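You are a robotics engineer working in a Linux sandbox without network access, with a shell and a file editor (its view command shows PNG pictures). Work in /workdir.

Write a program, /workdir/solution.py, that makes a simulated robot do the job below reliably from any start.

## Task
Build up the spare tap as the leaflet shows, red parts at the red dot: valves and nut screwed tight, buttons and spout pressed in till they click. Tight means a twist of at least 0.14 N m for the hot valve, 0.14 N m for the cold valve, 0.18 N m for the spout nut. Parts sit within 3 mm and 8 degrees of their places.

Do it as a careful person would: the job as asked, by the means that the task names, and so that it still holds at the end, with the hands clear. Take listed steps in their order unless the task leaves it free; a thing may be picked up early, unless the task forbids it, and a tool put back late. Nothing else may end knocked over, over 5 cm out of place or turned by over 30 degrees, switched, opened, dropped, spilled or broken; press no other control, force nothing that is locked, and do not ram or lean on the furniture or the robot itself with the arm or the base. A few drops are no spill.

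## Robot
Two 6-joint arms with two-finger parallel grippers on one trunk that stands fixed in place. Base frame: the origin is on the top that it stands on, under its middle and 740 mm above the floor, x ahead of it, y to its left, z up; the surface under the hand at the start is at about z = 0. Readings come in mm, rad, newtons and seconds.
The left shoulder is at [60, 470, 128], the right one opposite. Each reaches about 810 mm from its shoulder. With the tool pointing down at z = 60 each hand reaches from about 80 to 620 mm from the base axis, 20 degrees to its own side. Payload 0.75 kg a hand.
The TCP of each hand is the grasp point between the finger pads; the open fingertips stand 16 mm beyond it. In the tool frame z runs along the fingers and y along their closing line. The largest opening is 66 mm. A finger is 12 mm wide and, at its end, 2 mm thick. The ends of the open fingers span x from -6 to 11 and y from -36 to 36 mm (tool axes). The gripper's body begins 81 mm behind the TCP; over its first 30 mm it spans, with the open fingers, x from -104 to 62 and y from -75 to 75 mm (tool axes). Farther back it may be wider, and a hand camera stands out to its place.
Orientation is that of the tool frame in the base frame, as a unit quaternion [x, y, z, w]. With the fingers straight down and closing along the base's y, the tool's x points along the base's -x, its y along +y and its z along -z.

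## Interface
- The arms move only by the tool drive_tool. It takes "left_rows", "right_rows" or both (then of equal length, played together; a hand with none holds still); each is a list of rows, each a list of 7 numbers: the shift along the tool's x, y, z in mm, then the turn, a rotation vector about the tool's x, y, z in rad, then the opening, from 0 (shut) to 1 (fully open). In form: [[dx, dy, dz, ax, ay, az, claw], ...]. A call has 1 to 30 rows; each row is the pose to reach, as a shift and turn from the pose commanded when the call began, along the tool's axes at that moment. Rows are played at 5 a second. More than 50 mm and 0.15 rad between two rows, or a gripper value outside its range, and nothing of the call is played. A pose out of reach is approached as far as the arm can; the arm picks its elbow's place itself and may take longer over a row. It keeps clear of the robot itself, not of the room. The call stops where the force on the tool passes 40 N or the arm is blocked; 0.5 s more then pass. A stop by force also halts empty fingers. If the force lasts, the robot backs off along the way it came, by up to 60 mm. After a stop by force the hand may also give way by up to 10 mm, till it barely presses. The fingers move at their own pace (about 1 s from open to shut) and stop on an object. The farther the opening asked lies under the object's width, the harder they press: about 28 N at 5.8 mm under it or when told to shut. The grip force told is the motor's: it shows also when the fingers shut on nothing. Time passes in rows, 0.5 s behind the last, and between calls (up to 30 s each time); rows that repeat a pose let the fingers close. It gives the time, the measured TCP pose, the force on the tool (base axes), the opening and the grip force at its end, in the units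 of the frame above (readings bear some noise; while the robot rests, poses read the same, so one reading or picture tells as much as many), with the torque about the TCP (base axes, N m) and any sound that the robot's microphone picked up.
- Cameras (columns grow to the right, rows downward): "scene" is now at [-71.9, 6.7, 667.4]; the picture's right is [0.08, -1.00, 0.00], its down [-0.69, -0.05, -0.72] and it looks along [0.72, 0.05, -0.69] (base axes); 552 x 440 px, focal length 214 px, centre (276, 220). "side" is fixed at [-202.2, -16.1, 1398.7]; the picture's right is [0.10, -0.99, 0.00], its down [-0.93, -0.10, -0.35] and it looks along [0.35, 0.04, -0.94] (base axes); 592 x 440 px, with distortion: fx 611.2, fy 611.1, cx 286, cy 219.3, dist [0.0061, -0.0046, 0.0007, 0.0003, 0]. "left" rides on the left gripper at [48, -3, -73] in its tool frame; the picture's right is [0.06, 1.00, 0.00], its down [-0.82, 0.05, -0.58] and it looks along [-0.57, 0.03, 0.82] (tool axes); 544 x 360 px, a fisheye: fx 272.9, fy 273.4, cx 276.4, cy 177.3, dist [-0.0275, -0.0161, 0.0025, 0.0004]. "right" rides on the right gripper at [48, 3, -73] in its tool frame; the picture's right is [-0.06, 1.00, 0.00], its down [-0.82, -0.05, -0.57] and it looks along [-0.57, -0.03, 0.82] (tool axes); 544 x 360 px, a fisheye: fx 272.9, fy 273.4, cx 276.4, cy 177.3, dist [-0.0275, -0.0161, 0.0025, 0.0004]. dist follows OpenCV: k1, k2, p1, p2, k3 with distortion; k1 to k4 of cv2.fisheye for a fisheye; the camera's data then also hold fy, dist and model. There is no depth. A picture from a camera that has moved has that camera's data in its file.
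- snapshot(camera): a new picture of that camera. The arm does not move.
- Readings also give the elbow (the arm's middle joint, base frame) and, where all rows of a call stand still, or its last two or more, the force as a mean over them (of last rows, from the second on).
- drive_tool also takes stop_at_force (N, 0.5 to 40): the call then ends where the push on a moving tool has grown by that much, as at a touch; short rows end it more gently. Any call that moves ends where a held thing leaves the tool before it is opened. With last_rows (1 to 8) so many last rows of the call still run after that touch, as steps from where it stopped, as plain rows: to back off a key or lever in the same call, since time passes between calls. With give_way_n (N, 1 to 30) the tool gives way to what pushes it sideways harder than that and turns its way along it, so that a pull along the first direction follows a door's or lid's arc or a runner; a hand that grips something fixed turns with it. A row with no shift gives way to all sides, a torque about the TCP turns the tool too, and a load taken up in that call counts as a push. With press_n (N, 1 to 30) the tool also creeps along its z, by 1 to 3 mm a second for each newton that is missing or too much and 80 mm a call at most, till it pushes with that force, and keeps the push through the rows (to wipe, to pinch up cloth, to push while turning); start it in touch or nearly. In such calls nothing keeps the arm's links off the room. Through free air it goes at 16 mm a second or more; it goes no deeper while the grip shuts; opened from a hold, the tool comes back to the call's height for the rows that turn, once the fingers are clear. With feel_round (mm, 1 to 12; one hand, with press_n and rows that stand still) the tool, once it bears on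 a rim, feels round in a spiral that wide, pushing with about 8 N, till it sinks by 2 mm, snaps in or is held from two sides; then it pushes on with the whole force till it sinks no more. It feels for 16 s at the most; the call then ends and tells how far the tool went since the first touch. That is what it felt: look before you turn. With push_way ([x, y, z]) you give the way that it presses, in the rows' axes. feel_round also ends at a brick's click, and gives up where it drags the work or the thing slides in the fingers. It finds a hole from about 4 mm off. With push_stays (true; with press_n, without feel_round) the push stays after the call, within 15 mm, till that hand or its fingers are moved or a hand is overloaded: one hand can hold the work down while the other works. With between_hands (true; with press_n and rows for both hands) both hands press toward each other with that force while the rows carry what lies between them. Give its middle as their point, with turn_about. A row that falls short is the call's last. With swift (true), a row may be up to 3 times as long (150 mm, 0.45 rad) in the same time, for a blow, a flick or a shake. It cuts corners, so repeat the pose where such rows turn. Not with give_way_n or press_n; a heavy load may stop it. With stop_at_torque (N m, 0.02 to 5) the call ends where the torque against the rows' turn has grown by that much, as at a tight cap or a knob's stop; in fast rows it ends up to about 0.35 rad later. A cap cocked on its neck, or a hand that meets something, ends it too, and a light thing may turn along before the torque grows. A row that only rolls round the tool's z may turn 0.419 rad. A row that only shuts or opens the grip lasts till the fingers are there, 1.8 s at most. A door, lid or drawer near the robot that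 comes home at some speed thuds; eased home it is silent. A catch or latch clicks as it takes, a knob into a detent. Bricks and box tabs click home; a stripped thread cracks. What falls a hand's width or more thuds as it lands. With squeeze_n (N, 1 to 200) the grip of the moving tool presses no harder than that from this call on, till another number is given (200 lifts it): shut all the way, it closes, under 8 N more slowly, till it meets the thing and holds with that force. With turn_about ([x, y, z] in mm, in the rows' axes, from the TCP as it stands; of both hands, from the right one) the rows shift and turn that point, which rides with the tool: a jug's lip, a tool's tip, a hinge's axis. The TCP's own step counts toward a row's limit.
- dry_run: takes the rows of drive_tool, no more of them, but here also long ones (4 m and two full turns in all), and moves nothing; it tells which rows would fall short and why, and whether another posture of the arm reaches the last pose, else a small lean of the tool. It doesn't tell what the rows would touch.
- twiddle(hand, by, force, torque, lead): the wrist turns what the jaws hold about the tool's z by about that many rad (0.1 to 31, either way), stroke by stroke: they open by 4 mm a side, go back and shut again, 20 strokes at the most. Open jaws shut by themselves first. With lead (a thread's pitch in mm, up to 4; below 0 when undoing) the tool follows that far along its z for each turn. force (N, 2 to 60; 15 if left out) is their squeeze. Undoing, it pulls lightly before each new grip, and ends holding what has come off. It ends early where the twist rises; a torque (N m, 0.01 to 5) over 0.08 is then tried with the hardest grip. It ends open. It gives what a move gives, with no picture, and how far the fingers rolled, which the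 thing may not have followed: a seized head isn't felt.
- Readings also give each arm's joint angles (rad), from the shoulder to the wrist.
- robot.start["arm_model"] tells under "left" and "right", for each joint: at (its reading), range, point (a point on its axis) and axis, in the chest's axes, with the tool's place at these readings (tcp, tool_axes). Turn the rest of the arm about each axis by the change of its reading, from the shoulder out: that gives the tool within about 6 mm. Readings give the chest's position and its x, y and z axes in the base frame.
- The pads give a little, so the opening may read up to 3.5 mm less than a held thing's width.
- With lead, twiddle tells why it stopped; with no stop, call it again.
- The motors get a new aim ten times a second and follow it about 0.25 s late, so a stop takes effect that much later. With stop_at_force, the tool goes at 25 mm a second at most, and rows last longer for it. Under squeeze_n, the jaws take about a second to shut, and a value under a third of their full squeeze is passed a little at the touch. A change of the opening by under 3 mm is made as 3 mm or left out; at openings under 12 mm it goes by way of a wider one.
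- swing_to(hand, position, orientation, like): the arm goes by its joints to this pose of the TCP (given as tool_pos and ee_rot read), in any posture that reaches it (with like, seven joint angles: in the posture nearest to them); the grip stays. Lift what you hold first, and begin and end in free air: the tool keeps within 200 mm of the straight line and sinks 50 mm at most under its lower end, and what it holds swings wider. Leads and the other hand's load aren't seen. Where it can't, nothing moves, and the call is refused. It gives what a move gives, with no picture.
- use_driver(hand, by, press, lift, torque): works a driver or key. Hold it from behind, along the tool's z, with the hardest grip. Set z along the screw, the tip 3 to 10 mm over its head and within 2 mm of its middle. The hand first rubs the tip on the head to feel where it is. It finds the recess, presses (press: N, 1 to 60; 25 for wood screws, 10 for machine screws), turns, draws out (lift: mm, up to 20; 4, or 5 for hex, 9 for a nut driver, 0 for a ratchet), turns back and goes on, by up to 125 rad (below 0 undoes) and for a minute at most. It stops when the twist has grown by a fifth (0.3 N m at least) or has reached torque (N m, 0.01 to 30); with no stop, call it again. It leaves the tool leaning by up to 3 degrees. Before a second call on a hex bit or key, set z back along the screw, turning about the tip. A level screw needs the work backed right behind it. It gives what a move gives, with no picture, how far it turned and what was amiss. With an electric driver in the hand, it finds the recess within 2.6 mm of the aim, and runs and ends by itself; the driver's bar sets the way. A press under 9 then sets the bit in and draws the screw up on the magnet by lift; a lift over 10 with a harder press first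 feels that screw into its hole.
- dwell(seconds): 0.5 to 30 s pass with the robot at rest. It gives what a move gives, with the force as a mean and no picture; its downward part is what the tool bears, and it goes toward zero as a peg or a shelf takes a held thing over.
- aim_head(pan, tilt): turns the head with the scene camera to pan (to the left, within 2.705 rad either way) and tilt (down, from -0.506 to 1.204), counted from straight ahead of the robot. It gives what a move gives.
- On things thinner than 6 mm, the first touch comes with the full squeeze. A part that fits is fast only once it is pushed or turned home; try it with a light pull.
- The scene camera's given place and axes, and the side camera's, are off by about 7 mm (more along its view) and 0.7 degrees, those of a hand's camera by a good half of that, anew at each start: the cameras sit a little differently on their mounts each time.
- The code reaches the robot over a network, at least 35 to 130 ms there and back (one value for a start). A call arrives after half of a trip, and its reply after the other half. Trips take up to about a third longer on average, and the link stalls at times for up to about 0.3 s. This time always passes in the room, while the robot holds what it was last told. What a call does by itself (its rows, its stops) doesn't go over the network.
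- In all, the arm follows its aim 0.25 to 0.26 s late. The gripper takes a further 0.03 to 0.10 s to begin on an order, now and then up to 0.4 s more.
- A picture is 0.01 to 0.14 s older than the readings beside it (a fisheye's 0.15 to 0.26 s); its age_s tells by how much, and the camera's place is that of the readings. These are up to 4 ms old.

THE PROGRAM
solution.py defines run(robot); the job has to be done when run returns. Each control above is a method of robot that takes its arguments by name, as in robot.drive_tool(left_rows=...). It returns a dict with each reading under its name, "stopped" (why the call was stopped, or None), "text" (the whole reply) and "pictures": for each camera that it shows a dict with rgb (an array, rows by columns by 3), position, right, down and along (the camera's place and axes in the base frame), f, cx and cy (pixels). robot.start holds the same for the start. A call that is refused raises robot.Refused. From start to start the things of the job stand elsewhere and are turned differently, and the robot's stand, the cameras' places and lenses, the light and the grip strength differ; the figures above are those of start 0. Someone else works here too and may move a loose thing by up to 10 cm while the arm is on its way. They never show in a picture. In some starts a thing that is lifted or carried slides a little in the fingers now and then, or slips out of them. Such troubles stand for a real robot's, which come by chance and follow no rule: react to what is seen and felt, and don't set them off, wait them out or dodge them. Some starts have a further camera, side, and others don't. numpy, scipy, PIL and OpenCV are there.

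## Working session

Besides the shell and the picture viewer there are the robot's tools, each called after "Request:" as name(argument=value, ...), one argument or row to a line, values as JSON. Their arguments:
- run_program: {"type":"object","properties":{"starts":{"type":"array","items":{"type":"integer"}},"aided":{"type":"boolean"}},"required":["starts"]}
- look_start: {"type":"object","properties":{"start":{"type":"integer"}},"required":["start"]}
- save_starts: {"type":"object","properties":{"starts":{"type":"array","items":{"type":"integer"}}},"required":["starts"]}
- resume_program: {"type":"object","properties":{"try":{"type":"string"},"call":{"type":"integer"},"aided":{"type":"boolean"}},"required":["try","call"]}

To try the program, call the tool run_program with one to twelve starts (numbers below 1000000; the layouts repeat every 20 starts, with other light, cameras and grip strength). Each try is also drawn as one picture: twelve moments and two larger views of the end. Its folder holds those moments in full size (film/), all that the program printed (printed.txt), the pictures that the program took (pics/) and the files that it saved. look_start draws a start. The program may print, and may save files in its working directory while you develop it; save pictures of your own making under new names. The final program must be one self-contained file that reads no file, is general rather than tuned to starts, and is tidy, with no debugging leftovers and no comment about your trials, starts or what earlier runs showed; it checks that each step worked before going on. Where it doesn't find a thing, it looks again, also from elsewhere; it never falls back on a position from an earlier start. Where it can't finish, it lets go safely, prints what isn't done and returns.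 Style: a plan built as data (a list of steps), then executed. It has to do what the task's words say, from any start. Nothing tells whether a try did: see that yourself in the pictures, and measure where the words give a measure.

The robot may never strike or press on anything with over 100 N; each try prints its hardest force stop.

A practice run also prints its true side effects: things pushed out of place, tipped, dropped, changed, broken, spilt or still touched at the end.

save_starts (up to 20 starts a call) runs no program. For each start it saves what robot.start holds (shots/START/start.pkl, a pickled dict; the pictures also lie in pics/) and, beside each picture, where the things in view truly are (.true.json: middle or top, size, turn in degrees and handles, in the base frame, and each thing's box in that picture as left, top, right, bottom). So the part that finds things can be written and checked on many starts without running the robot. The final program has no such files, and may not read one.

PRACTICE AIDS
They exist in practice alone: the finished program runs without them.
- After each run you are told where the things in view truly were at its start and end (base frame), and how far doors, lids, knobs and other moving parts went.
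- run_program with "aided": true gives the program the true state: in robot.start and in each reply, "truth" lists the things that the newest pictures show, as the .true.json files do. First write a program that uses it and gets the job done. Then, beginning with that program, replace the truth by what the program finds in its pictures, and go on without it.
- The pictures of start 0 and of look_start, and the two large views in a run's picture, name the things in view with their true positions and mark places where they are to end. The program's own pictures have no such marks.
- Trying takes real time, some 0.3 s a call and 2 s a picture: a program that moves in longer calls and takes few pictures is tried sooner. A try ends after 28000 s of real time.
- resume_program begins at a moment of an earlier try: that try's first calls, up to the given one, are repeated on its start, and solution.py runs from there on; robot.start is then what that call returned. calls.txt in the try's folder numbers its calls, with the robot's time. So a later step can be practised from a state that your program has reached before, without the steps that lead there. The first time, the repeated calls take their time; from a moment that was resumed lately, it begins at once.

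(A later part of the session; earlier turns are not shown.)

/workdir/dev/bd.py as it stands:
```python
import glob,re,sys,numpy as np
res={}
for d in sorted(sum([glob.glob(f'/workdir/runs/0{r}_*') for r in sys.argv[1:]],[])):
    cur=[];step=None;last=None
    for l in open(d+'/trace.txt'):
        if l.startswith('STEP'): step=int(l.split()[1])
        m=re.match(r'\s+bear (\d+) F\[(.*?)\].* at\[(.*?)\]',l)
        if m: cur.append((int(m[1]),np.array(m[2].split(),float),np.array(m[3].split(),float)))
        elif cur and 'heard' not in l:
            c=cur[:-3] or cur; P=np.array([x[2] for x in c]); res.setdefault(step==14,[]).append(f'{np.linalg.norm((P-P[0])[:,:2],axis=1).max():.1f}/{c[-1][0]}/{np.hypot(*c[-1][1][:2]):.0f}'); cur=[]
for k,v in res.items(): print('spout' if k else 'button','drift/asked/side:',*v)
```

```bash
cd /workdir; sed -n 1,380p src/h_skills.py
```

```text
# ---------------------------------------------------------------------------
# Handling the parts
# ---------------------------------------------------------------------------

# How a part is held: the fingertips' height over its foot, the width that the jaws read, their
# squeeze, and the place of its axis along the tool's x.
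Hold = namedtuple("Hold", "tip width squeeze offset", defaults=(200, 2.4))
HOLDS = {
    "jumper": Hold(26, 6.5), "washer": Hold(-3, 28), "valve": Hold(29, 19.5, offset=1.2), "seal": Hold(-3, 24.5, 5),
    "nut": Hold(5, 35, 14, 1.2), "shroud": Hold(18, 37), "head": Hold(4, 23.3, offset=3.2), "button": Hold(2.5, 16.6),
    "spout": Hold(100, 15.5)}

# How a part goes in, as heights of its foot over the body's: what it has to clear, the stages
# on its way down, and where it ends.
Fit = namedtuple("Fit", "top stages seat")
FITS = {
    "jumper": Fit(58, (51.5, 43, 36), 36), "washer": Fit(71, (58.1,), 56), "valve": Fit(71, (66.5, 55), 48.3),
    "seal": Fit(64, (64,), 62.3), "nut": Fit(66, (58.5,), 53), "shroud": Fit(117.5, (79, 72, 58), 58),
    "head": Fit(117.5, (113, 106.5, 92), 92), "button": Fit(117.5, (112.5,), 111),
    "spout": Fit(71.5, (66.5, 57, 47, 39.5), 34.8)}
RINGS = {"washer": 1.3, "seal": 0.7}  # mm that a seated ring may be off its port's middle

# A thread's pitch, the hold for the last twist, that twist in N m, and the most that it grows by in a rad.
Thread = namedtuple("Thread", "pitch hold twist stiffness")
THREADS = {"valve": Thread(1.75, Hold(15.5, 24, offset=1.2), 0.23, 2),
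           "nut": Thread(1.5, Hold(5, 35, offset=1.2), 0.3, 7)}

# A grip: the tool's pose in the part's frame, from where in that frame the hand comes, how much
# wider than the part it opens, and how much worse than the usual one the grip is.
Grip = namedtuple("Grip", "tool approach hold spare cost", defaults=(20, 0))
LEANS = np.radians(np.arange(-180, 180, 10))
HEAD_BY_ITS_ENDS = Hold(7, 56.5)
ONLY_DOWN, ALL_BUT_YAW = np.eye(6)[2], 1 - np.eye(6)[5]  # the ways in which a pressing hand gives
CRAMPED = 300  # the cost of a grip from which on the part is better moved first
OFFSETS = np.array([(x, y, 0) for x in np.linspace(-3, 3, 25) for y in np.linspace(-3, 3, 25)])


def nearness(spot, reach):
    return np.exp(-0.5 * ((OFFSETS[:, :2] - spot) ** 2).sum(1) / reach ** 2)


def grip_from_above(kind, yaw, hold=None, lean=0.0):
    hold = hold or HOLDS[kind]
    tool = pose((hold.tip + 6) * Z, rot(yaw * Z) @ rot(lean * Y) @ DOWN) @ pose([-hold.offset, 0, 6 - TIP])
    return Grip(tool, Z * max(SKINS[kind][:, 2].max() - hold.tip + 14, 30), hold)


def grounded(part, grips):
    """Those grips that can come straight down on the part as it lies, raised so that the fingertips clear the ground."""
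    heights, up = apply(part.place, part.skin)[:, 2], part.place[2, :3]
    on_stand = part.stand and np.linalg.norm((part.place - part.stand.place)[:2, 3]) < 4
    for grip in grips:
        for spare in (20, 9):
            tips = apply(part.place @ grip.tool, fingertips(grip.hold.width + spare))[:, 2].min()
            rise = max(heights.min() - (4 if on_stand else 0.5) - tips, 0)
            if rise < 5 and up @ grip.tool[:3, 2] < -0.6:
                yield Grip(pose(rise * up) @ grip.tool, up * max(heights.max() - tips + 14, 30), grip.hold, spare,
                           grip.cost + 6 * rise ** 2 + 4 * (20 - spare))


def on_bend(angle):
    """A frame in the spout's tube, this far round its bend, with z along the tube."""
    return pose([-SPOUT_BEND, 0, SPOUT_STEM], rot(-angle * Y)) @ pose(SPOUT_BEND * X)


def across_tube(frame, yaw, lean):
    return frame @ pose(axes=rot(yaw * Z) @ rot(lean * Y) @ DOWN) @ pose([-2, 0, -5])


def clear_of_spout(tool):
    points = apply(inverse(tool), SKINS["spout"])
    return (hand_gaps(points[points[:, 2] < -25], HOLDS["spout"].width) > -2).all()


def stem_grips():
    """Grips on the spout's stem, best from behind it."""
    grips = []
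    for yaw, (rank, lean) in product(YAWS, enumerate(np.radians([-20, -30, 35, 50, 65, 80]))):
        tool = across_tube(pose(HOLDS["spout"].tip * Z), yaw, lean)
        if clear_of_spout(tool):
            approach = -45 * unit(tool[:3, 2] * [1, 1, 0])
            grips.append(Grip(tool, approach, HOLDS["spout"], cost=60 * rank + 40 * angle_between(approach, X)))
    return grips


def swivel_grips():
    """Grips from above across the spout's bend, best where it slopes down to the outlet."""
    ways = [*product([2.5], [0, np.pi], [2.5, 2.1, 1.7]), *product([1.4], YAWS[[0, 2, 10, 12, 14, 22]], [1.4, 1.8])]
    hold = HOLDS["spout"]._replace(squeeze=12)
    return [Grip(across_tube(on_bend(angle), yaw, np.sign(np.cos(yaw)) * lean), 45 * Z, hold, 50, 150 * (2.5 - angle))
            for angle, yaw, lean in ways]


def bend_grip(side):
    """A grip on the spout's bend from one side, with the fingers closing in its plane and the camera over them."""
    return Grip(across_tube(on_bend(0.7), side * np.pi / 2, 1.3), 45 * side * Y, HOLDS["spout"])


def carrying_grips(part):
    kind = part.kind
    if kind == "spout":
        grips = stem_grips()
        return grips if tilt_of(part.place) < 0.3 else list(grounded(part, grips))
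    leans, yaws = (0, 0.3) if kind in ("jumper", "shroud", "button") else (0,), YAWS[3::6] if kind == "head" else YAWS
    return list(grounded(part, [grip_from_above(kind, yaw, lean=lean) for lean in leans for yaw in yaws]))


def turning_grips(part):
    """Grips from all sides. The nearer they come to the usual ones, the more upright the part can be set down."""
    if part.kind == "spout":
        frames, leans = [pose(HOLDS["spout"].tip * Z), *map(on_bend, (0.2, 0.8, 1.4))], (-2, -1.6, -1.2, 1.2, 1.6, 2)
        tools = filter(clear_of_spout, (across_tube(*way) for way in product(frames, YAWS, leans)))
        return list(grounded(part, [Grip(tool, Z, HOLDS["spout"], cost=600) for tool in tools]))
    ways = [(yaw, None, lean) for yaw in heading(part.place[2]) + YAWS for lean in LEANS]
    if part.kind == "head":
        ways = [(yaw, HEAD_BY_ITS_ENDS, lean) for yaw in YAWS[::6] for lean in LEANS]
        ways += [(yaw, None, lean) for yaw in YAWS[3::6] for lean in (-0.35, 0, 0.35)]
    return list(grounded(part, [grip_from_above(part.kind, *way)._replace(cost=300 * abs(way[2])) for way in ways]))


class Fitter:
    def __init__(self, robot):
        self.bench = Bench(robot)
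        self.arm = self.grip = None
        self.first_round = []
        self.chance = np.random.default_rng(1)

    # -- getting about

    def room(self, arm=None, but=None):
        return Room(self.bench.things, arm or self.arm, but)

    def rest(self):
        side = self.arm.leftward
        return self.bench.calibration.stand() @ pose([200, 340 * side, 240], rot(-0.7 * side * Z) @ DOWN)

    def travel(self, goal):
        """Goes to a pose; by way of the arm's rest if there is no free way otherwise."""
        room, opening, pace = self.room(), *((self.arm.width, 18) if self.load() else (self.arm.opening, 30))
        path = room.route(goal, opening, pace)
        detour = None if path else room.route(self.rest(), opening, pace)
        if detour:
            self.arm.follow(detour)
            path = room.route(goal, opening, pace)
        if not path:
            raise Setback(f"the {self.arm.side} hand finds no free way")
        self.arm.follow(path)

    def use(self, arm):
        if self.arm not in (None, arm):
            self.travel(self.rest())
        self.arm = arm

    def watch(self, part, least=FAIR_MATCH):
        """Looks, and makes sure that the part is where it is thought to be."""
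        self.bench.look(self.arm)
        if part.match < least and not part.placed:
            raise Lost(f"the {part.kind} isn't where it was")

    def watch_load(self, part, margin=0.1):
        """Looks at the held part. If it matches by the margin better elsewhere, it has slid or swung in the fingers."""
        sighting = self.bench.look(self.arm)
        frame, axis = sighting.frame(part), np.r_[part.place[:3, 2], 0, 0, 0]
        doubt = part.loosened(spread([0.5, 0.1, 0.5], [8 if part.kind in RINGS else 1, 8, 2]) + 9 * np.outer(axis, axis))
        find = locate([sighting.picture], part.solids, frame @ part.place,
                      turning(frame) @ doubt @ turning(frame).T, sighting.scenery(part))
        if find.match > part.match + margin:
            part.place, part.doubt, part.match = inverse(frame) @ find.place, part.doubt + doubt / 25, find.match
        if part.match < FAINT_MATCH:
            raise Lost(f"the {part.kind} doesn't show in the fingers")

    def spot(self, port, height=0.0, yaw=0.0):
        return self.bench.body.place @ pose([0, port, height], rot(yaw * Z))

    # -- finding

    def hover(self, spot, view, yaws):
        """Brings the handier hand to a view of a spot, turned by one of the yaws. Tells whether it got there."""
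        choices = [(np.inf, None, None)]
        for arm in self.bench.arms.values():
            room = self.room(arm)
            for rank, (rise, yaw) in enumerate(product((0, 30, 60), yaws)):
                tool = spot @ pose(rise * Z, rot(yaw * arm.leftward * Z)) @ view
                if room.gaps(tool, FULL_OPENING).min() > 8:
                    cost = 12 * rank - arm.leftward * spot[1, 3] / 2 + 20 * (arm is not self.arm)
                    choices.append((cost + room.awkwardness([tool], FULL_OPENING), arm, tool))
        cost, arm, tool = min(choices, key=lambda choice: choice[0])
        if cost < np.inf:
            self.use(arm)
            arm.opening = FULL_OPENING
            self.travel(tool)
        return cost < np.inf

    def approach(self, part, yaws, turn=0.0):
        """Brings a hand to where it sees the part well: from above or, if it is tall, from the side."""
        top = np.r_[apply(part.place, part.middle)[:2], apply(part.place, part.skin)[:, 2].max()]
        return self.hover(pose(top, rot(turn * Z)), SIDE_VIEW if top[2] > 150 else CLOSE_UP, yaws)

    def look_round(self):
        spots = ROUND * [1, self.arm.leftward if self.arm else -1, 1]
        sightings = [self.bench.look(self.arm) for spot in spots if self.hover(pose(spot), OVERVIEW, (0, -0.4))]
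        pictures = [sighting.picture for sighting in sightings if sighting.match > FAIR_MATCH]
        if not pictures:
            raise Setback("the hands' pictures don't show the board")
        return pictures

    def inspect(self, part, places, port=None):
        """Looks closely, from several sides, whether a part is near one of these places; if so, it joins the things."""
        things, pictures = self.bench.things, []
        part.place = places[0]
        for yaws in ((0.7, 0.3), (-0.3, 0), (-1.3, -0.9)):
            things.append(part)
            try:
                there = self.approach(part, yaws)
            finally:
                things.remove(part)
            pictures += [self.bench.look(self.arm).picture] if there else []
        find = fits_near(pictures, part, places, scenery_of(things))[0]
        part.place = flipped(part, find.place) if part.kind in RINGS and find.place[2, 2] < 0 else find.place
        part.doubt = 4 * find.doubt
        if len(pictures) > 1 and find.match > (FAINT_MATCH if port is not None and self.sits(part, port) else FAIR_MATCH):
            things.append(part)
        return part in things

    def pick_out(self, pictures, parts):
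        """Looks for standing parts of one kind, closely where the pictures leave a doubt. Tells which it found."""
        things, kind = self.bench.things, parts[0].kind
        finds = candidates(pictures, parts[0], things)[:len(parts) + 3]
        for find in finds:
            colour = colour_at(pictures, kind, find.place, things)
            part = next((part for part in parts if part not in things and part.colour == colour), None)
            if part and evidence(find) > max([SURE] + [1.8 * evidence(rival) for rival in finds[len(parts):]]):
                part.place, part.doubt = weigh(pictures, part, find.place, things).place, find.doubt
                things.append(part)
            elif part and not taken(find.place, things):
                self.inspect(part, [step @ find.place for step in AROUND])
        return [part for part in parts if part in things]

    def survey(self, parts):
        """Finds all parts, and the port with the red dot."""
        things, pictures = self.bench.things, self.first_round
        for arm in self.bench.arms.values():
            self.arm = arm
            self.bench.look(arm, Picture(self.bench.robot.start["pictures"][arm.side]))
            self.travel(self.rest())
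        for _ in range(3):
            pictures[:] = self.look_round()
            for kind in FINDING_ORDER:
                missing = [part for part in parts if part.kind == kind and part not in things]
                for part in self.pick_out(pictures, missing) if missing else ():
                    part.home = part.place
                    if kind in STANDS and part.place[2, 3] > STANDS[kind].rest - 4:
                        part.stand = Thing(f"{kind} stand", pose(part.place[:3, 3] * [1, 1, 0]), spread(1, 1))
                        things.append(part.stand)
            if all(part in things for part in parts):
                left, right = (redness(pictures, "dot", self.spot(side * DOT_Y), things) for side in (1, -1))
                return np.sign(left - right) * PORT_Y
        raise Setback("no sight of the " + ", ".join(sorted({part.kind for part in parts if part not in things})))

    def find_again(self, part, port):
        """Searches for a lost part. Till it is found, the hands keep clear of its last place."""
        things, last = self.bench.things, part.place
        pictures = self.look_round()
        things.remove(part)
        try:
            for picture in pictures:
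                picture.compare(min(self.first_round, key=lambda first: np.linalg.norm(first.eye - picture.eye)))
                discount(picture, [thing for thing in things if thing.kind not in FIXTURES])
            seat = self.spot(port, FITS[part.kind].stages[-1], self.yaw_of(part))
            for places in leads(pictures, part, seat, things, self.chance):
                if self.inspect(part, places, port):
                    part.lost, part.placed = False, self.sits(part, port)
                    return
            raise Lost(f"no sight of the {part.kind}")
        finally:
            if part.lost:
                part.place = last
                things.append(part)

    # -- taking and letting go

    def best_spot(self, arm, part, port, in_hand):
        """The part's yaw at which the hand has most room to put it in, and the cost of that."""
        fit, room = FITS[part.kind], self.room(arm, but=part)
        yaws = YAWS[::6] if part.kind == "head" else YAWS
        costs = [room.awkwardness([self.spot(port, height, yaw) @ inverse(in_hand) for height in (fit.top + 10, fit.stages[-1])],
                                  HOLDS[part.kind].width + 9) + 20 * abs(wrap(yaw)) * (part.kind == "spout") for yaw in yaws]
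        return yaws[np.argmin(costs)], min(costs)

    def best_grip(self, arm, part, grips, onward=()):
        """The grip with which the arm best takes the part and holds it at some further places, and its cost."""
        def cost(grip):
            tools = [part.place @ pose(share * grip.approach) @ grip.tool for share in (0, 0.5, 1, 1.5)]
            tools += [place @ pose(share * grip.approach) @ grip.tool for place in onward for share in (0, 1)]
            opening = min(grip.hold.width + grip.spare, FULL_OPENING)
            return grip.cost + room.awkwardness(tools, opening) + 200 * room.snags(tools[0], grip.hold.width, opening) ** 0.5

        room = self.room(arm, but=part)
        return min(((grip, cost(grip)) for grip in grips), key=lambda choice: choice[1], default=(None, np.inf))

    def close_on(self, part, grip, within=1.0):
        """Brings the open fingers from near by to their grip, and shuts them."""
        arm, hold, self.grip = self.arm, grip.hold, grip
        pads = np.array([hold.offset, 0, TIP - 4])
        if np.linalg.norm(arm.miss(part.place @ grip.tool, pads)[:3]) > 5:
            arm.move(part.place @ pose(8 * unit(grip.approach)) @ grip.tool, part.place @ grip.tool, pace=8)
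            self.watch(part, FAINT_MATCH)
        arm.trim(part.place @ grip.tool, pads, within, leeway=1.0)
        arm.jaws(0, squeeze_n=hold.squeeze)
        if abs(arm.width - hold.width) > 3:
            raise Lost(f"the fingers closed to {arm.width:.0f} mm, not on the {part.kind}")

    def take(self, part, choice):
        cost, arm, grip = choice
        if cost == np.inf:
            raise Lost(f"no hand gets at the {part.kind}")
        self.use(arm)
        arm.opening = min(grip.hold.width + grip.spare, FULL_OPENING)
        self.travel(part.place @ pose(grip.approach) @ grip.tool)
        part.doubt = part.loosened(rough_doubt(part.kind) / 1.5)
        self.watch(part, FAINT_MATCH + 0.02)
        self.close_on(part, grip)

    def lift(self, part):
        """Looks where the closing fingers have put the part, and raises it, slowly at first."""
        part.doubt = part.loosened(spread([1, 1, 0.1], [0.5, 0.5, 3]))
        self.bench.look(self.arm)
        part.home, part.placed = part.place, False
        for arm in self.bench.arms.values():
            arm.clicked = False
        part.hand_to(self.arm)
        part.place[:3, 3] -= Y * apply(part.place @ self.grip.tool, PADS)[1]
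        heights = (2, 4, 6, 9, 14, 50 if part.kind == "spout" else 30)
        self.arm.move(*[raised(self.arm.tool(), height) for height in heights], pace=10)
        self.watch_load(part)

    def choose_hand(self, part, grips, port=None, onward=()):
        """The cost, the arm and the grip for the easiest way to take the part and, given a port, to put it in."""
        choices = []
        for arm in self.bench.arms.values():
            grip, cost = self.best_grip(arm, part, grips, onward)
            later = self.best_spot(arm, part, port, inverse(grip.tool))[1] if cost < np.inf and port is not None else 0
            choices.append((cost + later + 5 * (arm is not self.arm), cost if later < np.inf else later, arm, grip))
        return min(choices, key=lambda choice: choice[0])[1:]

    def fetch(self, part, port):
        """Picks the part up, ready to be put in. One that lies badly is first stood on a free spot."""
        for _ in range(6):
            choice = usual = self.choose_hand(part, carrying_grips(part), port)
            if usual[0] > CRAMPED:
                choice = min(usual, self.choose_hand(part, turning_grips(part)), key=lambda choice: choice[0])
            self.take(part, choice)
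            self.lift(part)
            if choice is usual:
                return
            self.put_down(part, self.free_spot(part, port))
            part.home, part.lost = laid_down(part, part.place), True
            self.find_again(part, port)
        raise Lost(f"the {part.kind} doesn't come to stand")

    def free_spot(self, part, port):
        """A roomy place near its port for the held part. There it stands as upright as the hand can lean or,
        if it would topple, it lies with its top toward the arm, which then leans further to take it."""
        def cost(tool):
            place = tool @ part.place
            stands = tilt_of(place) < {"valve": 0.25, "spout": 0}.get(part.kind, 0.62)
            lying = 1 + abs(tilt_of(place) - 1.6) + angle_between(place[:3, 2], arm.shoulder() - place[:3, 3]) / 4
            lying += abs(place[2, 0]) * (part.kind == "spout")
            return room.awkwardness([tool, raised(tool, 60)], arm.width + 9) + 400 * (tilt_of(place) if stands else lying)

        def drawback(spot):
            handy = any(other.reaches(spot) and other.reaches(self.spot(port, 60)[:3, 3]) for other in self.bench.arms.values())
            return np.hypot(spot[0] + 60, spot[1] - 2 * port) + max(space - room.tree.query(spot + 15 * Z)[0], 0) ** 2 - 800 * handy

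        arm, room, space = self.arm, self.room(), 105 if part.kind == "spout" else 55
        spots = sorted((drawback(spot), *spot) for spot in TILES * [0.8, 0.88, 0] if arm.reaches(spot))
        turns = [rot(yaw * Z) @ rot(lean * Y) @ DOWN for yaw in YAWS[::2] for lean in np.radians(np.arange(-56, 57, 7))]
        choices = []
```

```bash
cd /workdir; sed -n '381,$p' src/h_skills.py; cat src/y_plan.py
```

```text
        for extra, *spot in spots[:5]:
            for turn in turns:
                tool = pose(spot - turn @ apply(part.place, part.middle), turn)
                tool = raised(tool, 0.7 - room.lowest(tool))
                choices.append((extra + cost(tool), tool @ part.place))
        return min(choices, key=lambda choice: choice[0])[1]

    def put_down(self, part, place):
        self.travel(raised(place, 40) @ inverse(part.place))
        self.watch_load(part)
        self.arm.move(*[raised(place, height) @ inverse(part.place) for height in (6, 3, 0)], pace=8)
        self.let_go(part, 50 * Z)

    def let_go(self, part, away):
        """Opens the fingers a little and draws them away by this step."""
        if part.holder:
            part.hand_to(None)
        self.arm.release(self.arm.width + 9)
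        self.arm.move(pose(away) @ self.arm.tool(), pace=12)

    # -- setbacks

    def load(self):
        return next((thing for thing in self.bench.things if thing.holder), None)

    def back_off(self):
        """Keeps what is still held, lets go of anything else, and raises the hand."""
        arm, part = self.arm, self.load()
        arm.jaws(arm.opening)
        if part and abs(arm.width - self.grip.hold.width) > 3:
            part.hand_to(None)
            part.lost = True
        arm.release(0 if self.load() else arm.width + 9)
        room = self.room()
        arm.move(room.above(arm.tool(), max(CROSSING, room.lowest(arm.tool()) + 25)), pace=12)

    def recover(self, part, port, lost):
        """Makes ready for a new try. A part that was placed is first looked for in its port,
        and one that is still held is looked at away from the work, where nothing behind it misleads."""
        if not part.holder and (lost or not part.placed):
            part.lost, part.placed = not part.placed, False
        self.back_off()
        if part.lost:
            self.find_again(part, port)
        elif part.holder:
            self.travel(self.rest())
            self.watch_load(part, margin=0.02)

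    def withdraw(self, after_setback):
        """Puts back what is still held, and takes the hand away from the work."""
        if self.arm:
            if after_setback:
                self.back_off()
            if self.load():
                self.put_down(self.load(), self.load().home)
            self.travel(self.rest())

    # -- putting in

    def misfit(self, part, port, height=0.0):
        """How far the part's foot is beside and above a height in a port, in mm, and how far it is askew, in degrees."""
        place = inverse(self.spot(port, height)) @ part.where()
        turn = abs(wrap(heading(place[:3, 0]), np.pi / 2)) * (part.kind == "head")
        return np.hypot(*place[:2, 3]), place[2, 3], np.degrees(max(tilt_of(place), turn))

    def sits(self, part, port, height=None, within=3.0):
        """Whether the part is in its port by itself, as deep as it goes unpressed or down to the given height."""
        beside, above, askew = self.misfit(part, port, height or FITS[part.kind].stages[-1])
        return not part.holder and max(beside, above, askew / 2.3) < within and above > -15

    def bring(self, part, port):
        """Fetches the part and holds it over its port. Tells the yaw that it is to go in with."""
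        if not part.holder:
            self.fetch(part, port)
        fit = FITS[part.kind]
        yaw, _ = self.best_spot(self.arm, part, port, part.place)
        self.travel(self.spot(port, fit.top + 14, yaw) @ inverse(part.place))
        self.watch_load(part)
        over = min(fit.stages[0] + 11, fit.top + 7)
        self.arm.move(*[self.spot(port, height, yaw) @ inverse(part.place) for height in (fit.top + 7, over)], pace=10)
        self.watch_load(part)
        return yaw

    def put_in(self, part, port):
        """Brings the part down into its port, stage by stage; it is still held at the end. Where it catches,
        it is lifted and set down where the way in is then most likely to be."""
        yaw, stages = self.bring(part, port), FITS[part.kind].stages
        arm, chances, offset = self.arm, nearness(0, 0.8), np.zeros(3)
        for height in stages:
            for attempt in range(14):
                foot, before, offset = part.place[:3, 3], offset, OFFSETS[chances.argmax()]
                step = arm.miss(self.spot(port, height - 1) @ pose(before, rot(yaw * Z)) @ inverse(part.place), foot)
                step[3:] *= height == stages[0]
                if attempt:
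                    step = step * [0.6, 0.6, 0, 0.3, 0.3, 0.3] + np.r_[np.clip(arm.force[2] / 4 - 1.5, -1.5, 1.5) * Z, 0, 0, 0]
                rise = 14 if height == stages[0] else 11 if attempt else -step[2]
                arm.peck(step + np.r_[offset - before, 0, 0, 0], foot, rise)
                if attempt % 3 == 1 or height == stages[-1]:
                    self.watch_load(part)
                reached = (inverse(self.spot(port, height)) @ part.where())[:3, 3]
                if reached[2] < 1.8:
                    chances = chances * nearness(reached[:2], 1.0)
                    break
                chances = chances * (1 - 0.6 * nearness(reached[:2], 0.6))
            else:
                raise Setback(f"the {part.kind} doesn't go in")
        part.placed = True

    def check(self, part, port, height):
        """Looks whether the part sits in its port."""
        part.place = self.spot(port, height, self.yaw_of(part))
        part.doubt = spread([1, 1, 1.5], [1.5, 1.5, 12])
        self.watch(part, FAINT_MATCH)
        if not self.sits(part, port, height, within=2.2):
            raise Setback("the {} sits {:.1f} mm beside and {:.1f} mm above its place, {:.0f} degrees askew".format(
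                part.kind, *self.misfit(part, port, height)))

    def lay_in(self, part, port):
        if not self.sits(part, port, within=2.2):
            self.put_in(part, port)
            self.let_go(part, grip_from_above(part.kind, 0).approach)
            self.check(part, port, FITS[part.kind].stages[-1])

    # -- rings

    def drop_ring(self, part, port):
        """Lets the ring go with the fingertips just over the port's rim."""
        yaw, rim = self.bring(part, port), FITS[part.kind].stages[0]
        for within in (1.5, 0.4):
            goal = self.spot(port, 0, yaw) @ inverse(part.place)
            self.arm.trim(raised(goal, rim + 1.7 - self.room().lowest(goal)), part.place[:3, 3], within, leeway=within + 0.4)
            self.watch_load(part)
        self.let_go(part, 30 * Z)

    def view_ring(self, part, port):
        """Looks from two sides at a ring that lies on its port."""
        part.place = self.spot(port, FITS[part.kind].seat)
        part.doubt = spread([2, 2, 0.5], [2, 2, 1])
        self.bench.look(self.arm)
        seen, yaw = part.match > FAINT_MATCH, heading((inverse(part.place) @ self.arm.tool())[:3, 0])
        grip, _ = self.best_grip(self.arm, part, [grip_from_above(part.kind, yaw + turn) for turn in (-1.7, -1.3, 1.3, 1.7)])
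        self.travel(part.place @ pose(grip.approach) @ grip.tool)
        self.watch(part, 0 if seen else FAINT_MATCH)

    def centre_ring(self, part, port):
        """Pushes a ring that lies on the rim to the port's middle, with fingers that close on that middle."""
        arm, hold, middle = self.arm, HOLDS[part.kind], self.spot(port, FITS[part.kind].stages[0] + 1)
        aside = (inverse(middle) @ part.place)[:2, 3]
        yaw, part.place = heading(aside) + np.pi / 2, middle
        grip, _ = self.best_grip(arm, part, [grip_from_above(part.kind, yaw + turn) for turn in (0, np.pi)])
        arm.opening = hold.width + 10 + 2 * np.linalg.norm(aside)
        self.travel(middle @ pose(8 * Z) @ grip.tool)
        self.bench.look(arm)
        arm.trim(middle @ grip.tool, np.array([hold.offset, 0, TIP]), 0.5, leeway=0.6)
        arm.jaws(2 * part.skin[:, 0].max())
        self.let_go(part, 30 * Z)

    def lay_ring(self, part, port):
        if part.holder or self.misfit(part, port)[0] > 9:
            self.drop_ring(part, port)
        for slack in (1, 1.1, 1.25, 1.4, 1.6):
            self.view_ring(part, port)
            if self.misfit(part, port)[0] < slack * RINGS[part.kind]:
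                return
            self.centre_ring(part, port)
        raise Setback(f"the {part.kind} doesn't sink into its seat")

    # -- screwing

    def free_rolls(self, part, opening):
        """How far the open hand can roll back and on from where it is, in rad."""
        room, tool, reach = self.room(but=part), self.arm.tool(), []
        least = min(room.gaps(tool, opening).min(), 6) - 3
        for way in (-1, 1):
            angles = np.arange(0, 2.85 - way * self.arm.rolled(), 0.1)
            tight = [room.gaps(tool @ pose(axes=rot(way * angle * Z)), opening).min() < least for angle in angles]
            reach.append(way * 0.1 * max(np.argmax(tight + [True]) - 1, 0))
        return reach

    def regrip(self, part, port, hold, most):
        """Lets go of a screwed part, rolls back and takes it again. Tells the twist that the wrist's friction shows."""
        arm = self.arm
        arm.release(max(hold.width, arm.width) + 12)
        arm.roll(max(self.free_rolls(part, arm.width)[0], -most))
        friction = abs(arm.twist())
        part.place = self.spot(port, (inverse(self.spot(port)) @ part.place)[2, 3], heading(part.place[:3, 0]))
        part.doubt = spread([0.3, 0.3, 1.0], [0.3, 0.3, 20])
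        self.watch(part, FAINT_MATCH)
        yaw = heading((inverse(part.place) @ arm.tool())[:3, 1]) - np.pi / 2
        self.close_on(part, grip_from_above(part.kind, yaw, hold), 0.8)
        return friction

    def tighten(self, part, port):
        """Twists on in small steps. Tells whether the part withstood the whole twist three times running."""
        thread, arm, withstood = THREADS[part.kind], self.arm, 0
        goal = thread.twist + self.regrip(part, port, thread.hold, most=1.5)
        end = arm.rolled() + min(self.free_rolls(part, arm.width)[1], 1.5)
        for _ in range(60):
            arm.roll(max(goal + 0.08 - max(arm.twist(), 0), 0.01) / thread.stiffness)
            withstood = withstood + 1 if arm.twist() >= goal else 0
            if withstood == 3 or arm.rolled() > end:
                break
        return withstood == 3

    def screw_in(self, part, port):
        thread, fit = THREADS[part.kind], FITS[part.kind]
        if self.sits(part, port):
            self.take(part, self.choose_hand(part, carrying_grips(part)))
        else:
            self.put_in(part, port)
            part.hand_to(None)
        arm, friction = self.arm, 0.05
        for _ in range(16):
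            start, angle = arm.rolled(), self.free_rolls(part, arm.width)[1]
            stopped = arm.roll(angle, angle * thread.pitch / (2 * np.pi), rate=0.25, stop_at_torque=0.12)
            turned = arm.rolled() - start
            part.place = part.place @ pose(-Z * turned * thread.pitch / (2 * np.pi), rot(-turned * Z))
            if (stopped or arm.twist() > friction + 0.11) and self.tighten(part, port):
                break
            friction = self.regrip(part, port, HOLDS[part.kind], most=6)
        else:
            raise Setback(f"the {part.kind} doesn't come tight")
        self.let_go(part, grip_from_above(part.kind, 0, thread.hold).approach)
        self.check(part, port, fit.seat)

    # -- pressing

    def clicked(self):
        """Whether something has clicked since the last part was picked up."""
        return any(arm.clicked for arm in self.bench.arms.values())

    def press(self, point, give):
        """Presses down harder and harder with a point of the tool's frame, till something clicks."""
        arm, start = self.arm, self.arm.tool()
        for force in np.arange(4, 36, 1.5):
            arm.bear(force * Z, point, start, give)
            if self.clicked() or np.linalg.norm(arm.miss(start, point)[:3]) > 9:
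                break
        for share in (0.5, 0.1, 0):
            arm.bear(share * force * Z, point, arm.tool(), give)

    def press_button(self, part, port):
        self.lay_in(part, port)
        arm, tips = self.arm, np.array([3.2, 0, TIP])
        top = part.place @ pose(part.skin[:, 2].max() * Z)
        goal = pose(top[:3, 3], rot(Z * heading(-arm.tool()[:3, 0])) @ DOWN) @ pose(-tips)
        arm.jaws(0, squeeze_n=200)
        arm.move(raised(goal, 25), raised(goal, 8), pace=8)
        for height in (6, 3, -2):
            arm.peck(arm.miss(raised(goal, height), tips), tips)
        self.press(tips, ONLY_DOWN)
        arm.move(raised(arm.tool(), 25), pace=12)
        arm.jaws(40)
        if not self.clicked():
            raise Setback("the button doesn't click")

    # -- the spout

    def yaw_of(self, part):
        return heading((inverse(self.bench.body.place) @ part.place)[:3, 0])

    def loose_spout(self, port, yaw):
        """The spout's place in its port before it is pressed: it leans toward its outlet."""
        return self.spot(port, FITS["spout"].seat + 1, yaw) @ nudge(np.r_[0, 0, 0, -0.04 * Y], 20 * Z)

    def view_spout(self, part, port):
        """Looks at the loose spout from a slant, where its shine misleads least."""
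        if not self.approach(part, (-0.85, 0.85, -2.3, 2.3), self.yaw_of(part)):
            raise Setback("no hand gets a view of the spout")
        play = part.doubt = spread([0.5, 0.5, 1.5], [1, 1, 8])
        part.place = self.loose_spout(port, self.yaw_of(part))
        sighting = self.bench.look(self.arm)
        if part.match < FAIR_MATCH:
            places, scenery = [self.loose_spout(port, yaw) for yaw in YAWS], sighting.scenery(part)
            finds = [locate([sighting.picture], part.solids, place, play, scenery) for place in places]
            part.place = max(finds, key=evidence).place
            self.watch(part, FAINT_MATCH + 0.02)

    def leave_spout(self, part):
        self.let_go(part, -45 * unit(self.arm.tool()[:3, 2] * [1, 1, 0]))

    def swivel(self, part, port):
        """Leads the loose spout toward the front between the fingers, which then close on it there."""
        yaw = self.yaw_of(part)
        for goal in (0, 0.5 * yaw, 0.75 * yaw):
            places = [self.loose_spout(port, angle) for angle in np.linspace(yaw, goal, 16)]
            cost, arm, grip = choice = self.choose_hand(part, swivel_grips(), onward=places[3::3])
            if cost < CRAMPED:
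                break
        self.take(part, choice)
        arm.jaws(arm.width + 4)
        arm.move(*[place @ grip.tool for place in places[1:]])
        part.place, part.doubt = places[-1], rough_doubt(part.kind)
        self.bench.look(arm)
        part.place = self.loose_spout(port, goal)
        arm.trim(part.place @ grip.tool, PADS, 0.6, leeway=1.5)
        arm.jaws(0)
        arm.jaws(arm.width + 12)
        self.let_go(part, grip.approach)

    def fit_spout(self, part, port):
        if not self.sits(part, port, within=5):
            self.put_in(part, port)
            self.leave_spout(part)
        self.view_spout(part, port)
        for _ in range(5):
            self.swivel(part, port)
            self.view_spout(part, port)
            if abs(self.yaw_of(part)) < np.radians(5):
                break
        else:
            raise Setback("the spout doesn't turn to the front")
        part.place = self.loose_spout(port, 0)
        self.take(part, self.choose_hand(part, [bend_grip(1), bend_grip(-1)]))
        upright = self.spot(port, (inverse(self.spot(port)) @ part.place)[2, 3], self.yaw_of(part))
        self.arm.move(upright @ inverse(part.place) @ self.arm.tool(), pace=3)
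        part.place = upright
        self.press(apply(inverse(self.arm.tool()), [*upright[:2, 3], self.arm.tool()[2, 3]]), ALL_BUT_YAW)
        self.leave_spout(part)
        if not self.clicked():
            raise Setback("the spout doesn't click")


# ---------------------------------------------------------------------------
# The plan
# ---------------------------------------------------------------------------

HOT, MIDDLE, COLD = 1, 0, -1  # the ports, counted toward the red dot
ATTEMPTS = 7
Step = namedtuple("Step", "text skill kind port colour", defaults=(None,))
PLAN = [
    Step("jumper into the hot port", Fitter.lay_in, "jumper", HOT),
    Step("jumper into the cold port", Fitter.lay_in, "jumper", COLD),
    Step("washer onto the cold port", Fitter.lay_ring, "washer", COLD),
    Step("washer onto the hot port", Fitter.lay_ring, "washer", HOT),
    Step("hot valve screwed tight", Fitter.screw_in, "valve", HOT, "red"),
    Step("cold valve screwed tight", Fitter.screw_in, "valve", COLD, "blue"),
    Step("seal onto the middle port", Fitter.lay_ring, "seal", MIDDLE),
    Step("spout nut screwed tight", Fitter.screw_in, "nut", MIDDLE),
    Step("shroud over the cold valve", Fitter.lay_in, "shroud", COLD),
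    Step("shroud over the hot valve", Fitter.lay_in, "shroud", HOT),
    Step("cross head onto the hot valve", Fitter.lay_in, "head", HOT),
    Step("cross head onto the cold valve", Fitter.lay_in, "head", COLD),
    Step("blue button pressed in", Fitter.press_button, "button", COLD, "blue"),
    Step("red button pressed in", Fitter.press_button, "button", HOT, "red"),
    Step("spout pressed in", Fitter.fit_spout, "spout", MIDDLE),
]


def carry_out(fitter, step, part, port):
    """Tries a step till it has worked."""
    setback = None
    for _ in range(ATTEMPTS):
        try:
            if setback:
                fitter.recover(part, port, isinstance(setback, Lost))
            return step.skill(fitter, part, port)
        except (Setback, fitter.bench.robot.Refused) as error:
            print(f"{step.text}: {error}")
            setback = error
    raise setback


def run(robot):
    fitter, waiting = None, list(PLAN)
    try:
        fitter = Fitter(robot)
        spare = [Thing(step.kind, colour=step.colour) for step in PLAN]
        hot_port = fitter.survey(spare)
        for step in PLAN:
            port = step.port * hot_port
            part = min((part for part in spare if (part.kind, part.colour) == (step.kind, step.colour)),
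                       key=lambda part: abs(part.place[1, 3] - port))
            spare.remove(part)
            carry_out(fitter, step, part, port)
            waiting.remove(step)
    except (Setback, robot.Refused) as error:
        print(f"Giving up: {error}")
    try:
        if fitter:
            fitter.withdraw(after_setback=bool(waiting))
    except (Setback, robot.Refused) as error:
        print(f"The hands aren't clear: {error}")
    print("Not done: " + "; ".join(step.text for step in waiting) if waiting else "The tap is built.")
```

```bash
cd /workdir; cat dev/devfoot.py dev/y1.py dev/mock.py
```

```text
# ======================= development only =======================
import pickle, os, time, copy, sys, traceback
np.set_printoptions(precision=1, suppress=True, linewidth=200)
VERB = [1]; NL = [0]; RECS = []; LOG = []
def say(*a):
    LOG.append(' '.join(str(x) for x in a))
    if RECS: open('trace.txt', 'a').write(LOG[-1] + '\n')
class Rec:
    """robot proxy that logs all calls"""
    def __init__(s, robot, start=None):
        s._r = robot; s.start = start or robot.start; s.Refused = robot.Refused; s.calls = 0; s.log = []; s.truth = robot.start.get('truth'); s.t = 0; s.shot = robot.start['pictures'].get('left'); s.known = {}; RECS.append(s)
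    def __getattr__(s, name):
        f = getattr(s._r, name)
        def call(**kw):
            t0 = time.time(); r = f(**kw); s.calls += 1; r['wall'] = time.time() - t0
            s.log.append((name, kw, {k: v for k, v in r.items() if k not in ('pictures', 'text')}))
            if 'truth' in r: s.truth = r['truth']
            if 't' in r: s.t = r['t']
            if name == 'snapshot': s.shot = r['pictures'][kw['camera']]
            extra = [l for l in r.get('text', '').split('\n') if name != 'snapshot' and l and not l.startswith(('t:', 'left', 'right', 'chest', 'head pan', 'stops so far'))]
            if extra or r.get('stopped'): say(f'   [{s.calls} {name}] ' + ' | '.join(extra))
            return r
        return call
ARMF = ('joints', 'width', 'mount', 'aim', 'opening', 'droop', 'adrift', 'clicked', 'force', 'torque')
def state_of(b):
    return dict(flags=[(t.placed, t.lost) for t in b.things], homes=[t.home for t in b.things], things=[(t.kind, t.colour, t.place.copy(), t.doubt.copy(), t.holder and t.holder.side, t.match) for t in b.things], stands={i: b.things.index(t.stand) for i, t in enumerate(b.things) if t.stand},
                arms={k: {f: copy.deepcopy(getattr(a, f)) for f in ARMF} for k, a in b.arms.items()},
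                cal=(b.calibration.base.copy(), b.calibration.state.copy(), b.calibration.doubt.copy()))
def set_state(b, st):
    b.things = []
    for kind, colour, place, doubt, holder, seen in st['things']:
        t = Thing(kind, place.copy(), doubt.copy(), colour); t.holder = holder and b.arms[holder]; t.match = seen; b.things.append(t)
    b.board, b.body = b.things[:2]
    for t, h in zip(b.things, st.get('homes') or [t.place for t in b.things]): t.home = h
    for t, h in zip(b.things, st.get('flags', [])): t.placed, t.lost = h
    for i, k in st.get('stands', {}).items(): b.things[i].stand = b.things[k]
    for k, a in b.arms.items():
        for f in ARMF: setattr(a, f, copy.deepcopy(st['arms'][k].get(f, False)))
    b.calibration.base, b.calibration.state, b.calibration.doubt = (x.copy() for x in st['cal'])
_look = Bench.look
FOCUS = [None]
NAMES = {'jumper': 'jumper', 'washer': 'washer', 'valve': 't valve|d valve', 'seal': 'seal', 'nut': 'nut', 'shroud': 'shroud', 'head': 'head', 'button': 'button', 'spout': 'neck'}
HALF = {'jumper': 17.6, 'washer': 1.1, 'valve': 34.6, 'seal': 1.8, 'nut': 9.2, 'shroud': 17.2, 'head': 9.1, 'button': 5.7}
def true_of(b, part, truth=None, origin=None):
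    """nearest true thing of that kind: centre in the board's frame, yaw, tilt"""
    truth = truth or b.robot.truth
    if not truth: return None
    origin = ORIGIN[0] if origin is None else origin
    c = [(np.array(t['centre']) - origin, t['yaw'], t['tilt']) for t in truth if any(n in t['name'] for n in NAMES[part.kind].split('|'))]
    return min(c, key=lambda x: np.linalg.norm(x[0] - part.where()[:3, 3]), default=None)
ORIGIN = [np.zeros(3)]
def look(self, arm, picture=None, **kw):
    if picture is not None and self.robot.calls == 0: self.robot.shot = self.robot.start['pictures'][arm.side]
    picture = picture or self.snapshot(arm)
    before = state_of(self); e0 = arm.tool(); t0 = time.process_time()
    s = _look(self, arm, picture, **kw)
    d = step_to(e0, arm.tool()); p = FOCUS[0]
    shot = dict(self.robot.shot); ok, shot['rgb'] = cv2.imencode('.png', picture.rgb)
    pickle.dump(dict(shot=shot, side=arm.side, before=before, after=state_of(self), eye=picture.eye, match=s.match, truth=self.robot.truth, call=self.robot.calls, origin=ORIGIN[0],
                     focus=self.things.index(p) if p in self.things else None, matches={self.things.index(t): (m, s.samples[t]) for t, m in s.matches.items()}), open(f'L{NL[0]:03d}.pkl', 'wb'))
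    line = f'  L{NL[0]} {arm.side[0]} c{self.robot.calls} m{s.match:.2f} corr{d[:3]} F{arm.force} cpu{time.process_time()-t0:.1f}'
    if p is not None:
        W = p.where(); t = true_of(self, p)
        line += f' | {p.kind} m{s.matches.get(p, 0):.2f}/{s.samples.get(p, 0)} at{W[:3,3]} tilt{np.degrees(W[:2,2])} yaw{np.degrees(heading(W[:3,0])):.0f}'
        if p.holder: line += f' hand{p.place[:3,3]}'
        if t: line += f' true{t[0] - Z * HALF.get(p.kind, 0)} {t[1]} {t[2]}'
    say(line); NL[0] += 1
    return s
Bench.look = look
def traced(cls, name, show=lambda *a, **k: ''):
    f = getattr(cls, name)
    def g(self, *a, **k):
        r = f(self, *a, **k); say(f'    {name}', show(self, r, *a, **k)); return r
    setattr(cls, name, g)
def yaw_of(T): return np.degrees(heading(-T[:3, 0]))
traced(Arm, 'jaws', lambda s, r, *a, **k: f'{a[0]} -> {s.width} grip {s.robot.log[-1][2][s.side + "_gripper_force"]}')
traced(Arm, 'trim', lambda s, r, g, p, *a, **k: f'{r} c{s.robot.calls} miss{s.miss(g, p)[:3]}')
traced(Arm, 'peck', lambda s, r, st, p, *a, **k: f'c{s.robot.calls} step{st[:3]} -> {apply(s.tool(), p)} F{s.force}')
traced(Arm, 'roll', lambda s, r, a, *x, **k: f'{a:.3f} q{s.joints[5]:.3f} twist {s.twist():.2f} w{s.width} F{s.force}')
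traced(Arm, 'bear', lambda s, r, f, p, *a: f'{f[2]:.0f} F{s.force} T{10*s.torque} at{apply(s.tool(), p)} w{s.width}')
traced(Fitter, 'travel', lambda s, r, g: f'{s.arm.side[0]} c{s.arm.robot.calls} to{g[:3,3]} yaw{yaw_of(g):.0f} miss{s.arm.miss(g, Z)[:3]} elbow{s.arm.joints[2]:.2f}')
def down(p, yaw=0): return pose(p, rot(Z * np.radians(yaw)) @ DOWN)
def lean(p, yaw, tilt): return pose(p, rot(Z * np.radians(yaw)) @ rot(-Y * np.radians(tilt)) @ DOWN)
def pack(p): return {k: (cv2.imencode('.png', v)[1] if k == 'rgb' else v) for k, v in p.shot.items()}, p.eye
def unpack(shot, eye):
    p = Picture({**shot, 'rgb': cv2.imdecode(shot['rgb'], 1)}); p.eye = eye; return p
_pinit = Picture.__init__
def pinit(self, shot): _pinit(self, shot); self.shot = shot
Picture.__init__ = pinit
traced(Fitter, 'inspect', lambda s, r, part, *a: f'{r} {part.kind} at{apply(part.place, Z * HALF.get(part.kind, 0))} tilt{np.degrees(tilt_of(part.place)):.0f} m{LASTF[0].match:.2f}/{LASTF[0].samples:.0f} true{true_of(s.bench, part)}')
_fits = fits_near; LASTF = [0]
def fits_near(*a):
    r = _fits(*a); LASTF[0] = r[0]; return r
traced(Fitter, 'choose_hand', lambda s, r, *a, **k: f'{r[0]:.0f} {r[1].side}' + (f' lean{np.degrees(angle_between(r[2].tool[:3, 2], -Z)):.0f} spare{r[2].spare} own{r[2].cost:.0f}' if r[2] else ''))
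traced(Fitter, 'free_spot', lambda s, r, *a: f'{r[:3, 3]} tilt{np.degrees(tilt_of(r)):.0f}')
def checkpoint(f, name, spare, hot, part=None):
    b = f.bench; gone = part is not None and part not in b.things
    if gone: b.things.append(part)
    st = state_of(b); st.update(calls=b.robot.calls, start={k: v for k, v in b.robot.start.items()}, NL=NL[0], origin=ORIGIN[0], arm=f.arm and f.arm.side, grip=f.grip and (f.grip.tool, f.grip.approach, tuple(f.grip.hold)),
        spare=[b.things.index(t) for t in spare], hot=hot, part=b.things.index(part) if part else None, first=[pack(p) for p in f.first_round])
    if gone: b.things.remove(part)
    st['start']['pictures'] = {k: v for k, v in st['start']['pictures'].items() if k != 'side'}
    pickle.dump(st, open(f'ck_{name}.pkl', 'wb')); say('checkpoint', name, 'after call', b.robot.calls)
def restore(robot, path):
    st = pickle.load(open(path, 'rb'))
    f = Fitter(Rec(robot, st['start'])); b = f.bench; set_state(b, st); b.robot.calls = st['calls']; NL[0] = st['NL']; ORIGIN[0] = st['origin']
    f.arm = st['arm'] and b.arms[st['arm']]; f.grip = st.get('grip') and Grip(*st['grip'][:2], Hold(*st['grip'][2])); f.first_round = [unpack(*p) for p in st.get('first', [])]
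    return f, [b.things[i] for i in st['spare']], st['hot'], st['part'] and b.things[st['part']]
_print = print
def print(*a): say('PRINT', *a); _print(f'c{RECS[-1].calls}' if RECS else '', *a)
real_run = run
def run(robot):
    t0 = time.time()
    try: experiment(robot)
    except Exception: print(traceback.format_exc()[-500:].replace('^', '').replace('~', ''))
    finally:
        print('wall', round(time.time() - t0), 'cpu', round(time.process_time()))
        if RECS: pickle.dump(RECS[-1].log, open('log.pkl', 'wb'))
def steps(f, spare, hot, first=0, last=99, part=None):
    b = f.bench; _rec = Fitter.recover; count = [0]
    def recover(self, p, port, lost):
        count[0] += 1; checkpoint(f, f'{n}_{count[0]}', spare, hot, p); _rec(self, p, port, lost)
    Fitter.recover = recover
    for n, step in list(enumerate(PLAN))[first:last]:
        port = step.port * hot
        if part is None:
            checkpoint(f, n, spare, hot)
            part = min((p for p in spare if (p.kind, p.colour) == (step.kind, step.colour)), key=lambda p: abs(p.place[1, 3] - port)); spare.remove(part)
        else:
            def once(f, part, port, skill=step.skill, todo=[1]):
                if todo: todo.pop(); raise Lost('resumed')
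                return skill(f, part, port)
            step = step._replace(skill=once)
        say('STEP', n, step.text); FOCUS[0] = part
        carry_out(f, step, part, port); part = None
    checkpoint(f, last, spare, hot); f.withdraw(False); print('done', NL[0], 'looks')
def experiment(robot):
    if RESUME:
        f, spare, hot, part = restore(robot, glob.glob(f'/workdir/runs/{RESUME[0]}*')[0] + f'/ck_{RESUME[1]}.pkl'); FOCUS[0] = part
        return steps(f, spare, hot, int(str(RESUME[1]).split('_')[0]), *(RESUME[2:] or [99]), part=part)
    for t in robot.start.get('truth', []):
        if t['name'] == 'mixer body': ORIGIN[0] = np.array([t['centre'][0] - 37, t['centre'][1], 24.])
    f = Fitter(Rec(robot)); spare = [Thing(step.kind, colour=step.colour) for step in PLAN]
    hot = f.survey(spare); say('SURVEY', hot, [(t.kind, t.place[:3, 3]) for t in spare])
    steps(f, spare, hot, 0, LAST)
LAST = 99
"""kinematic stand-in for the robot: exercises the planning code"""
from lib import *
import lib
def mock(path):
    st=pickle.load(open(path,'rb'))
    class R(Fake):
        def __init__(s): s.start=st['start']
    f,spare,hot,part=restore(R(),path); lib.RECS.clear(); b=f.bench; b.robot.log=[(0,0,{'left_gripper_force':0,'right_gripper_force':0})]; b.robot.truth=None
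    def send(a,rows,aim,**o):
        a.aim=aim; a.joints=aim-a.droop-SAG*a.linkage.forward(aim)[1][2]; a.width=a.opening or (f.grip.hold.width if f.grip else 0); b.robot.calls+=1; a.force=np.zeros(3)
        return {'stopped':None}
    def look(s,arm,picture=None):
        for t in s.things: t.match=0.3
    Arm.send=send; Arm.anchor=lambda a:setattr(a,'adrift',False); Bench.look=look; Fitter.watch_load=lambda s,p,**k:None
    Arm.twist=lambda a:0.6*(a.opening==0); Arm.bear=lambda a,*x:setattr(a,'clicked',True); lib.FRICTION_LAG=0; lib.SAG*=0
    for a in b.arms.values(): a.droop*=0
    if os.environ.get('SHIFT'): b.calibration.base[:2,3]-=eval(os.environ['SHIFT'])
    return f,spare,hot
if __name__=='__main__':
    f,spare,hot=mock(f'/workdir/runs/060_start{sys.argv[1]}/ck_0.pkl'); t0=time.time()
    for step in PLAN:
        port=step.port*hot; part=min((p for p in spare if (p.kind,p.colour)==(step.kind,step.colour)),key=lambda p:abs(p.place[1,3]-port)); spare.remove(part)
        lib.LOG.clear(); step.skill(f,part,port); lib._print(*[l.split()[1]+l.split()[2][0] for l in lib.LOG if 'choose' in l],end=' ')
    f.withdraw(False); lib._print('ok')
```

```bash
cd /workdir/dev; export OMP_NUM_THREADS=1 OPENBLAS_NUM_THREADS=1; cat yd.py; python3 yd.py 69 66 2>&1 | tail -30; cd ..; python3 dev/bd.py 69 | tail -20
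```

```text
from lib import *
import lib,re
for s in sys.argv[2:]:
    d=f'/workdir/runs/{int(sys.argv[1]):03d}_start{s}'; log=pickle.load(open(d+'/log.pkl','rb'))
    k=max(i for i,(n,kw,r) in enumerate(log) if 'snap' in str(r.get('heard'))); side='left' if 'left_rows' in log[k][1] else 'right'
    j=max(i for i in range(k) if log[i][0]=='drive_tool' and log[i][2][side+'_grip_width']>25)
    T0=toolpose(log[j][2],side)
    lib._print(s,side,'yaw',*[f'{np.degrees(step_to(T0,toolpose(r,side))[5]):.1f}' for n,kw,r in log[j:k+5] if n=='drive_tool'])
    lib._print('      true',*[[t['yaw'] for t in r['truth'] if 'neck' in t['name']] for n,kw,r in log[j:k+5:3] if 'truth' in r])
    lib._print('      Tz',*[f'{r[side+"_ft_torque"][2]:.2f}' for n,kw,r in log[j:k+5] if n=='drive_tool'])
66 right yaw 0.0 0.0 0.2 -0.1 0.2 0.2 0.2 0.7 0.7 0.5 0.4 0.1 -0.0 0.0 0.2 0.2 0.5 0.5 0.1
      true [-90.0] [-90.0] [-90.0] [-90.0] [-91.0] [-95.0] [-95.0]
      Tz -0.03 0.01 0.00 0.03 -0.04 0.07 -0.01 -0.07 -0.01 0.04 0.05 0.05 -0.03 -0.08 0.02 0.03 0.00 -0.03 0.01
button drift/asked/side: 0.6/13/1 0.8/18/2 0.6/24/1 0.9/14/2 1.6/20/2 1.4/14/3 0.4/20/1 1.6/20/0 0.5/16/2 0.3/13/2 0.7/13/1 0.8/12/2 0.6/22/1 0.6/24/3 1.1/20/2
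spout drift/asked/side: 5.4/20/2 2.2/19/1 7.0/20/5
```

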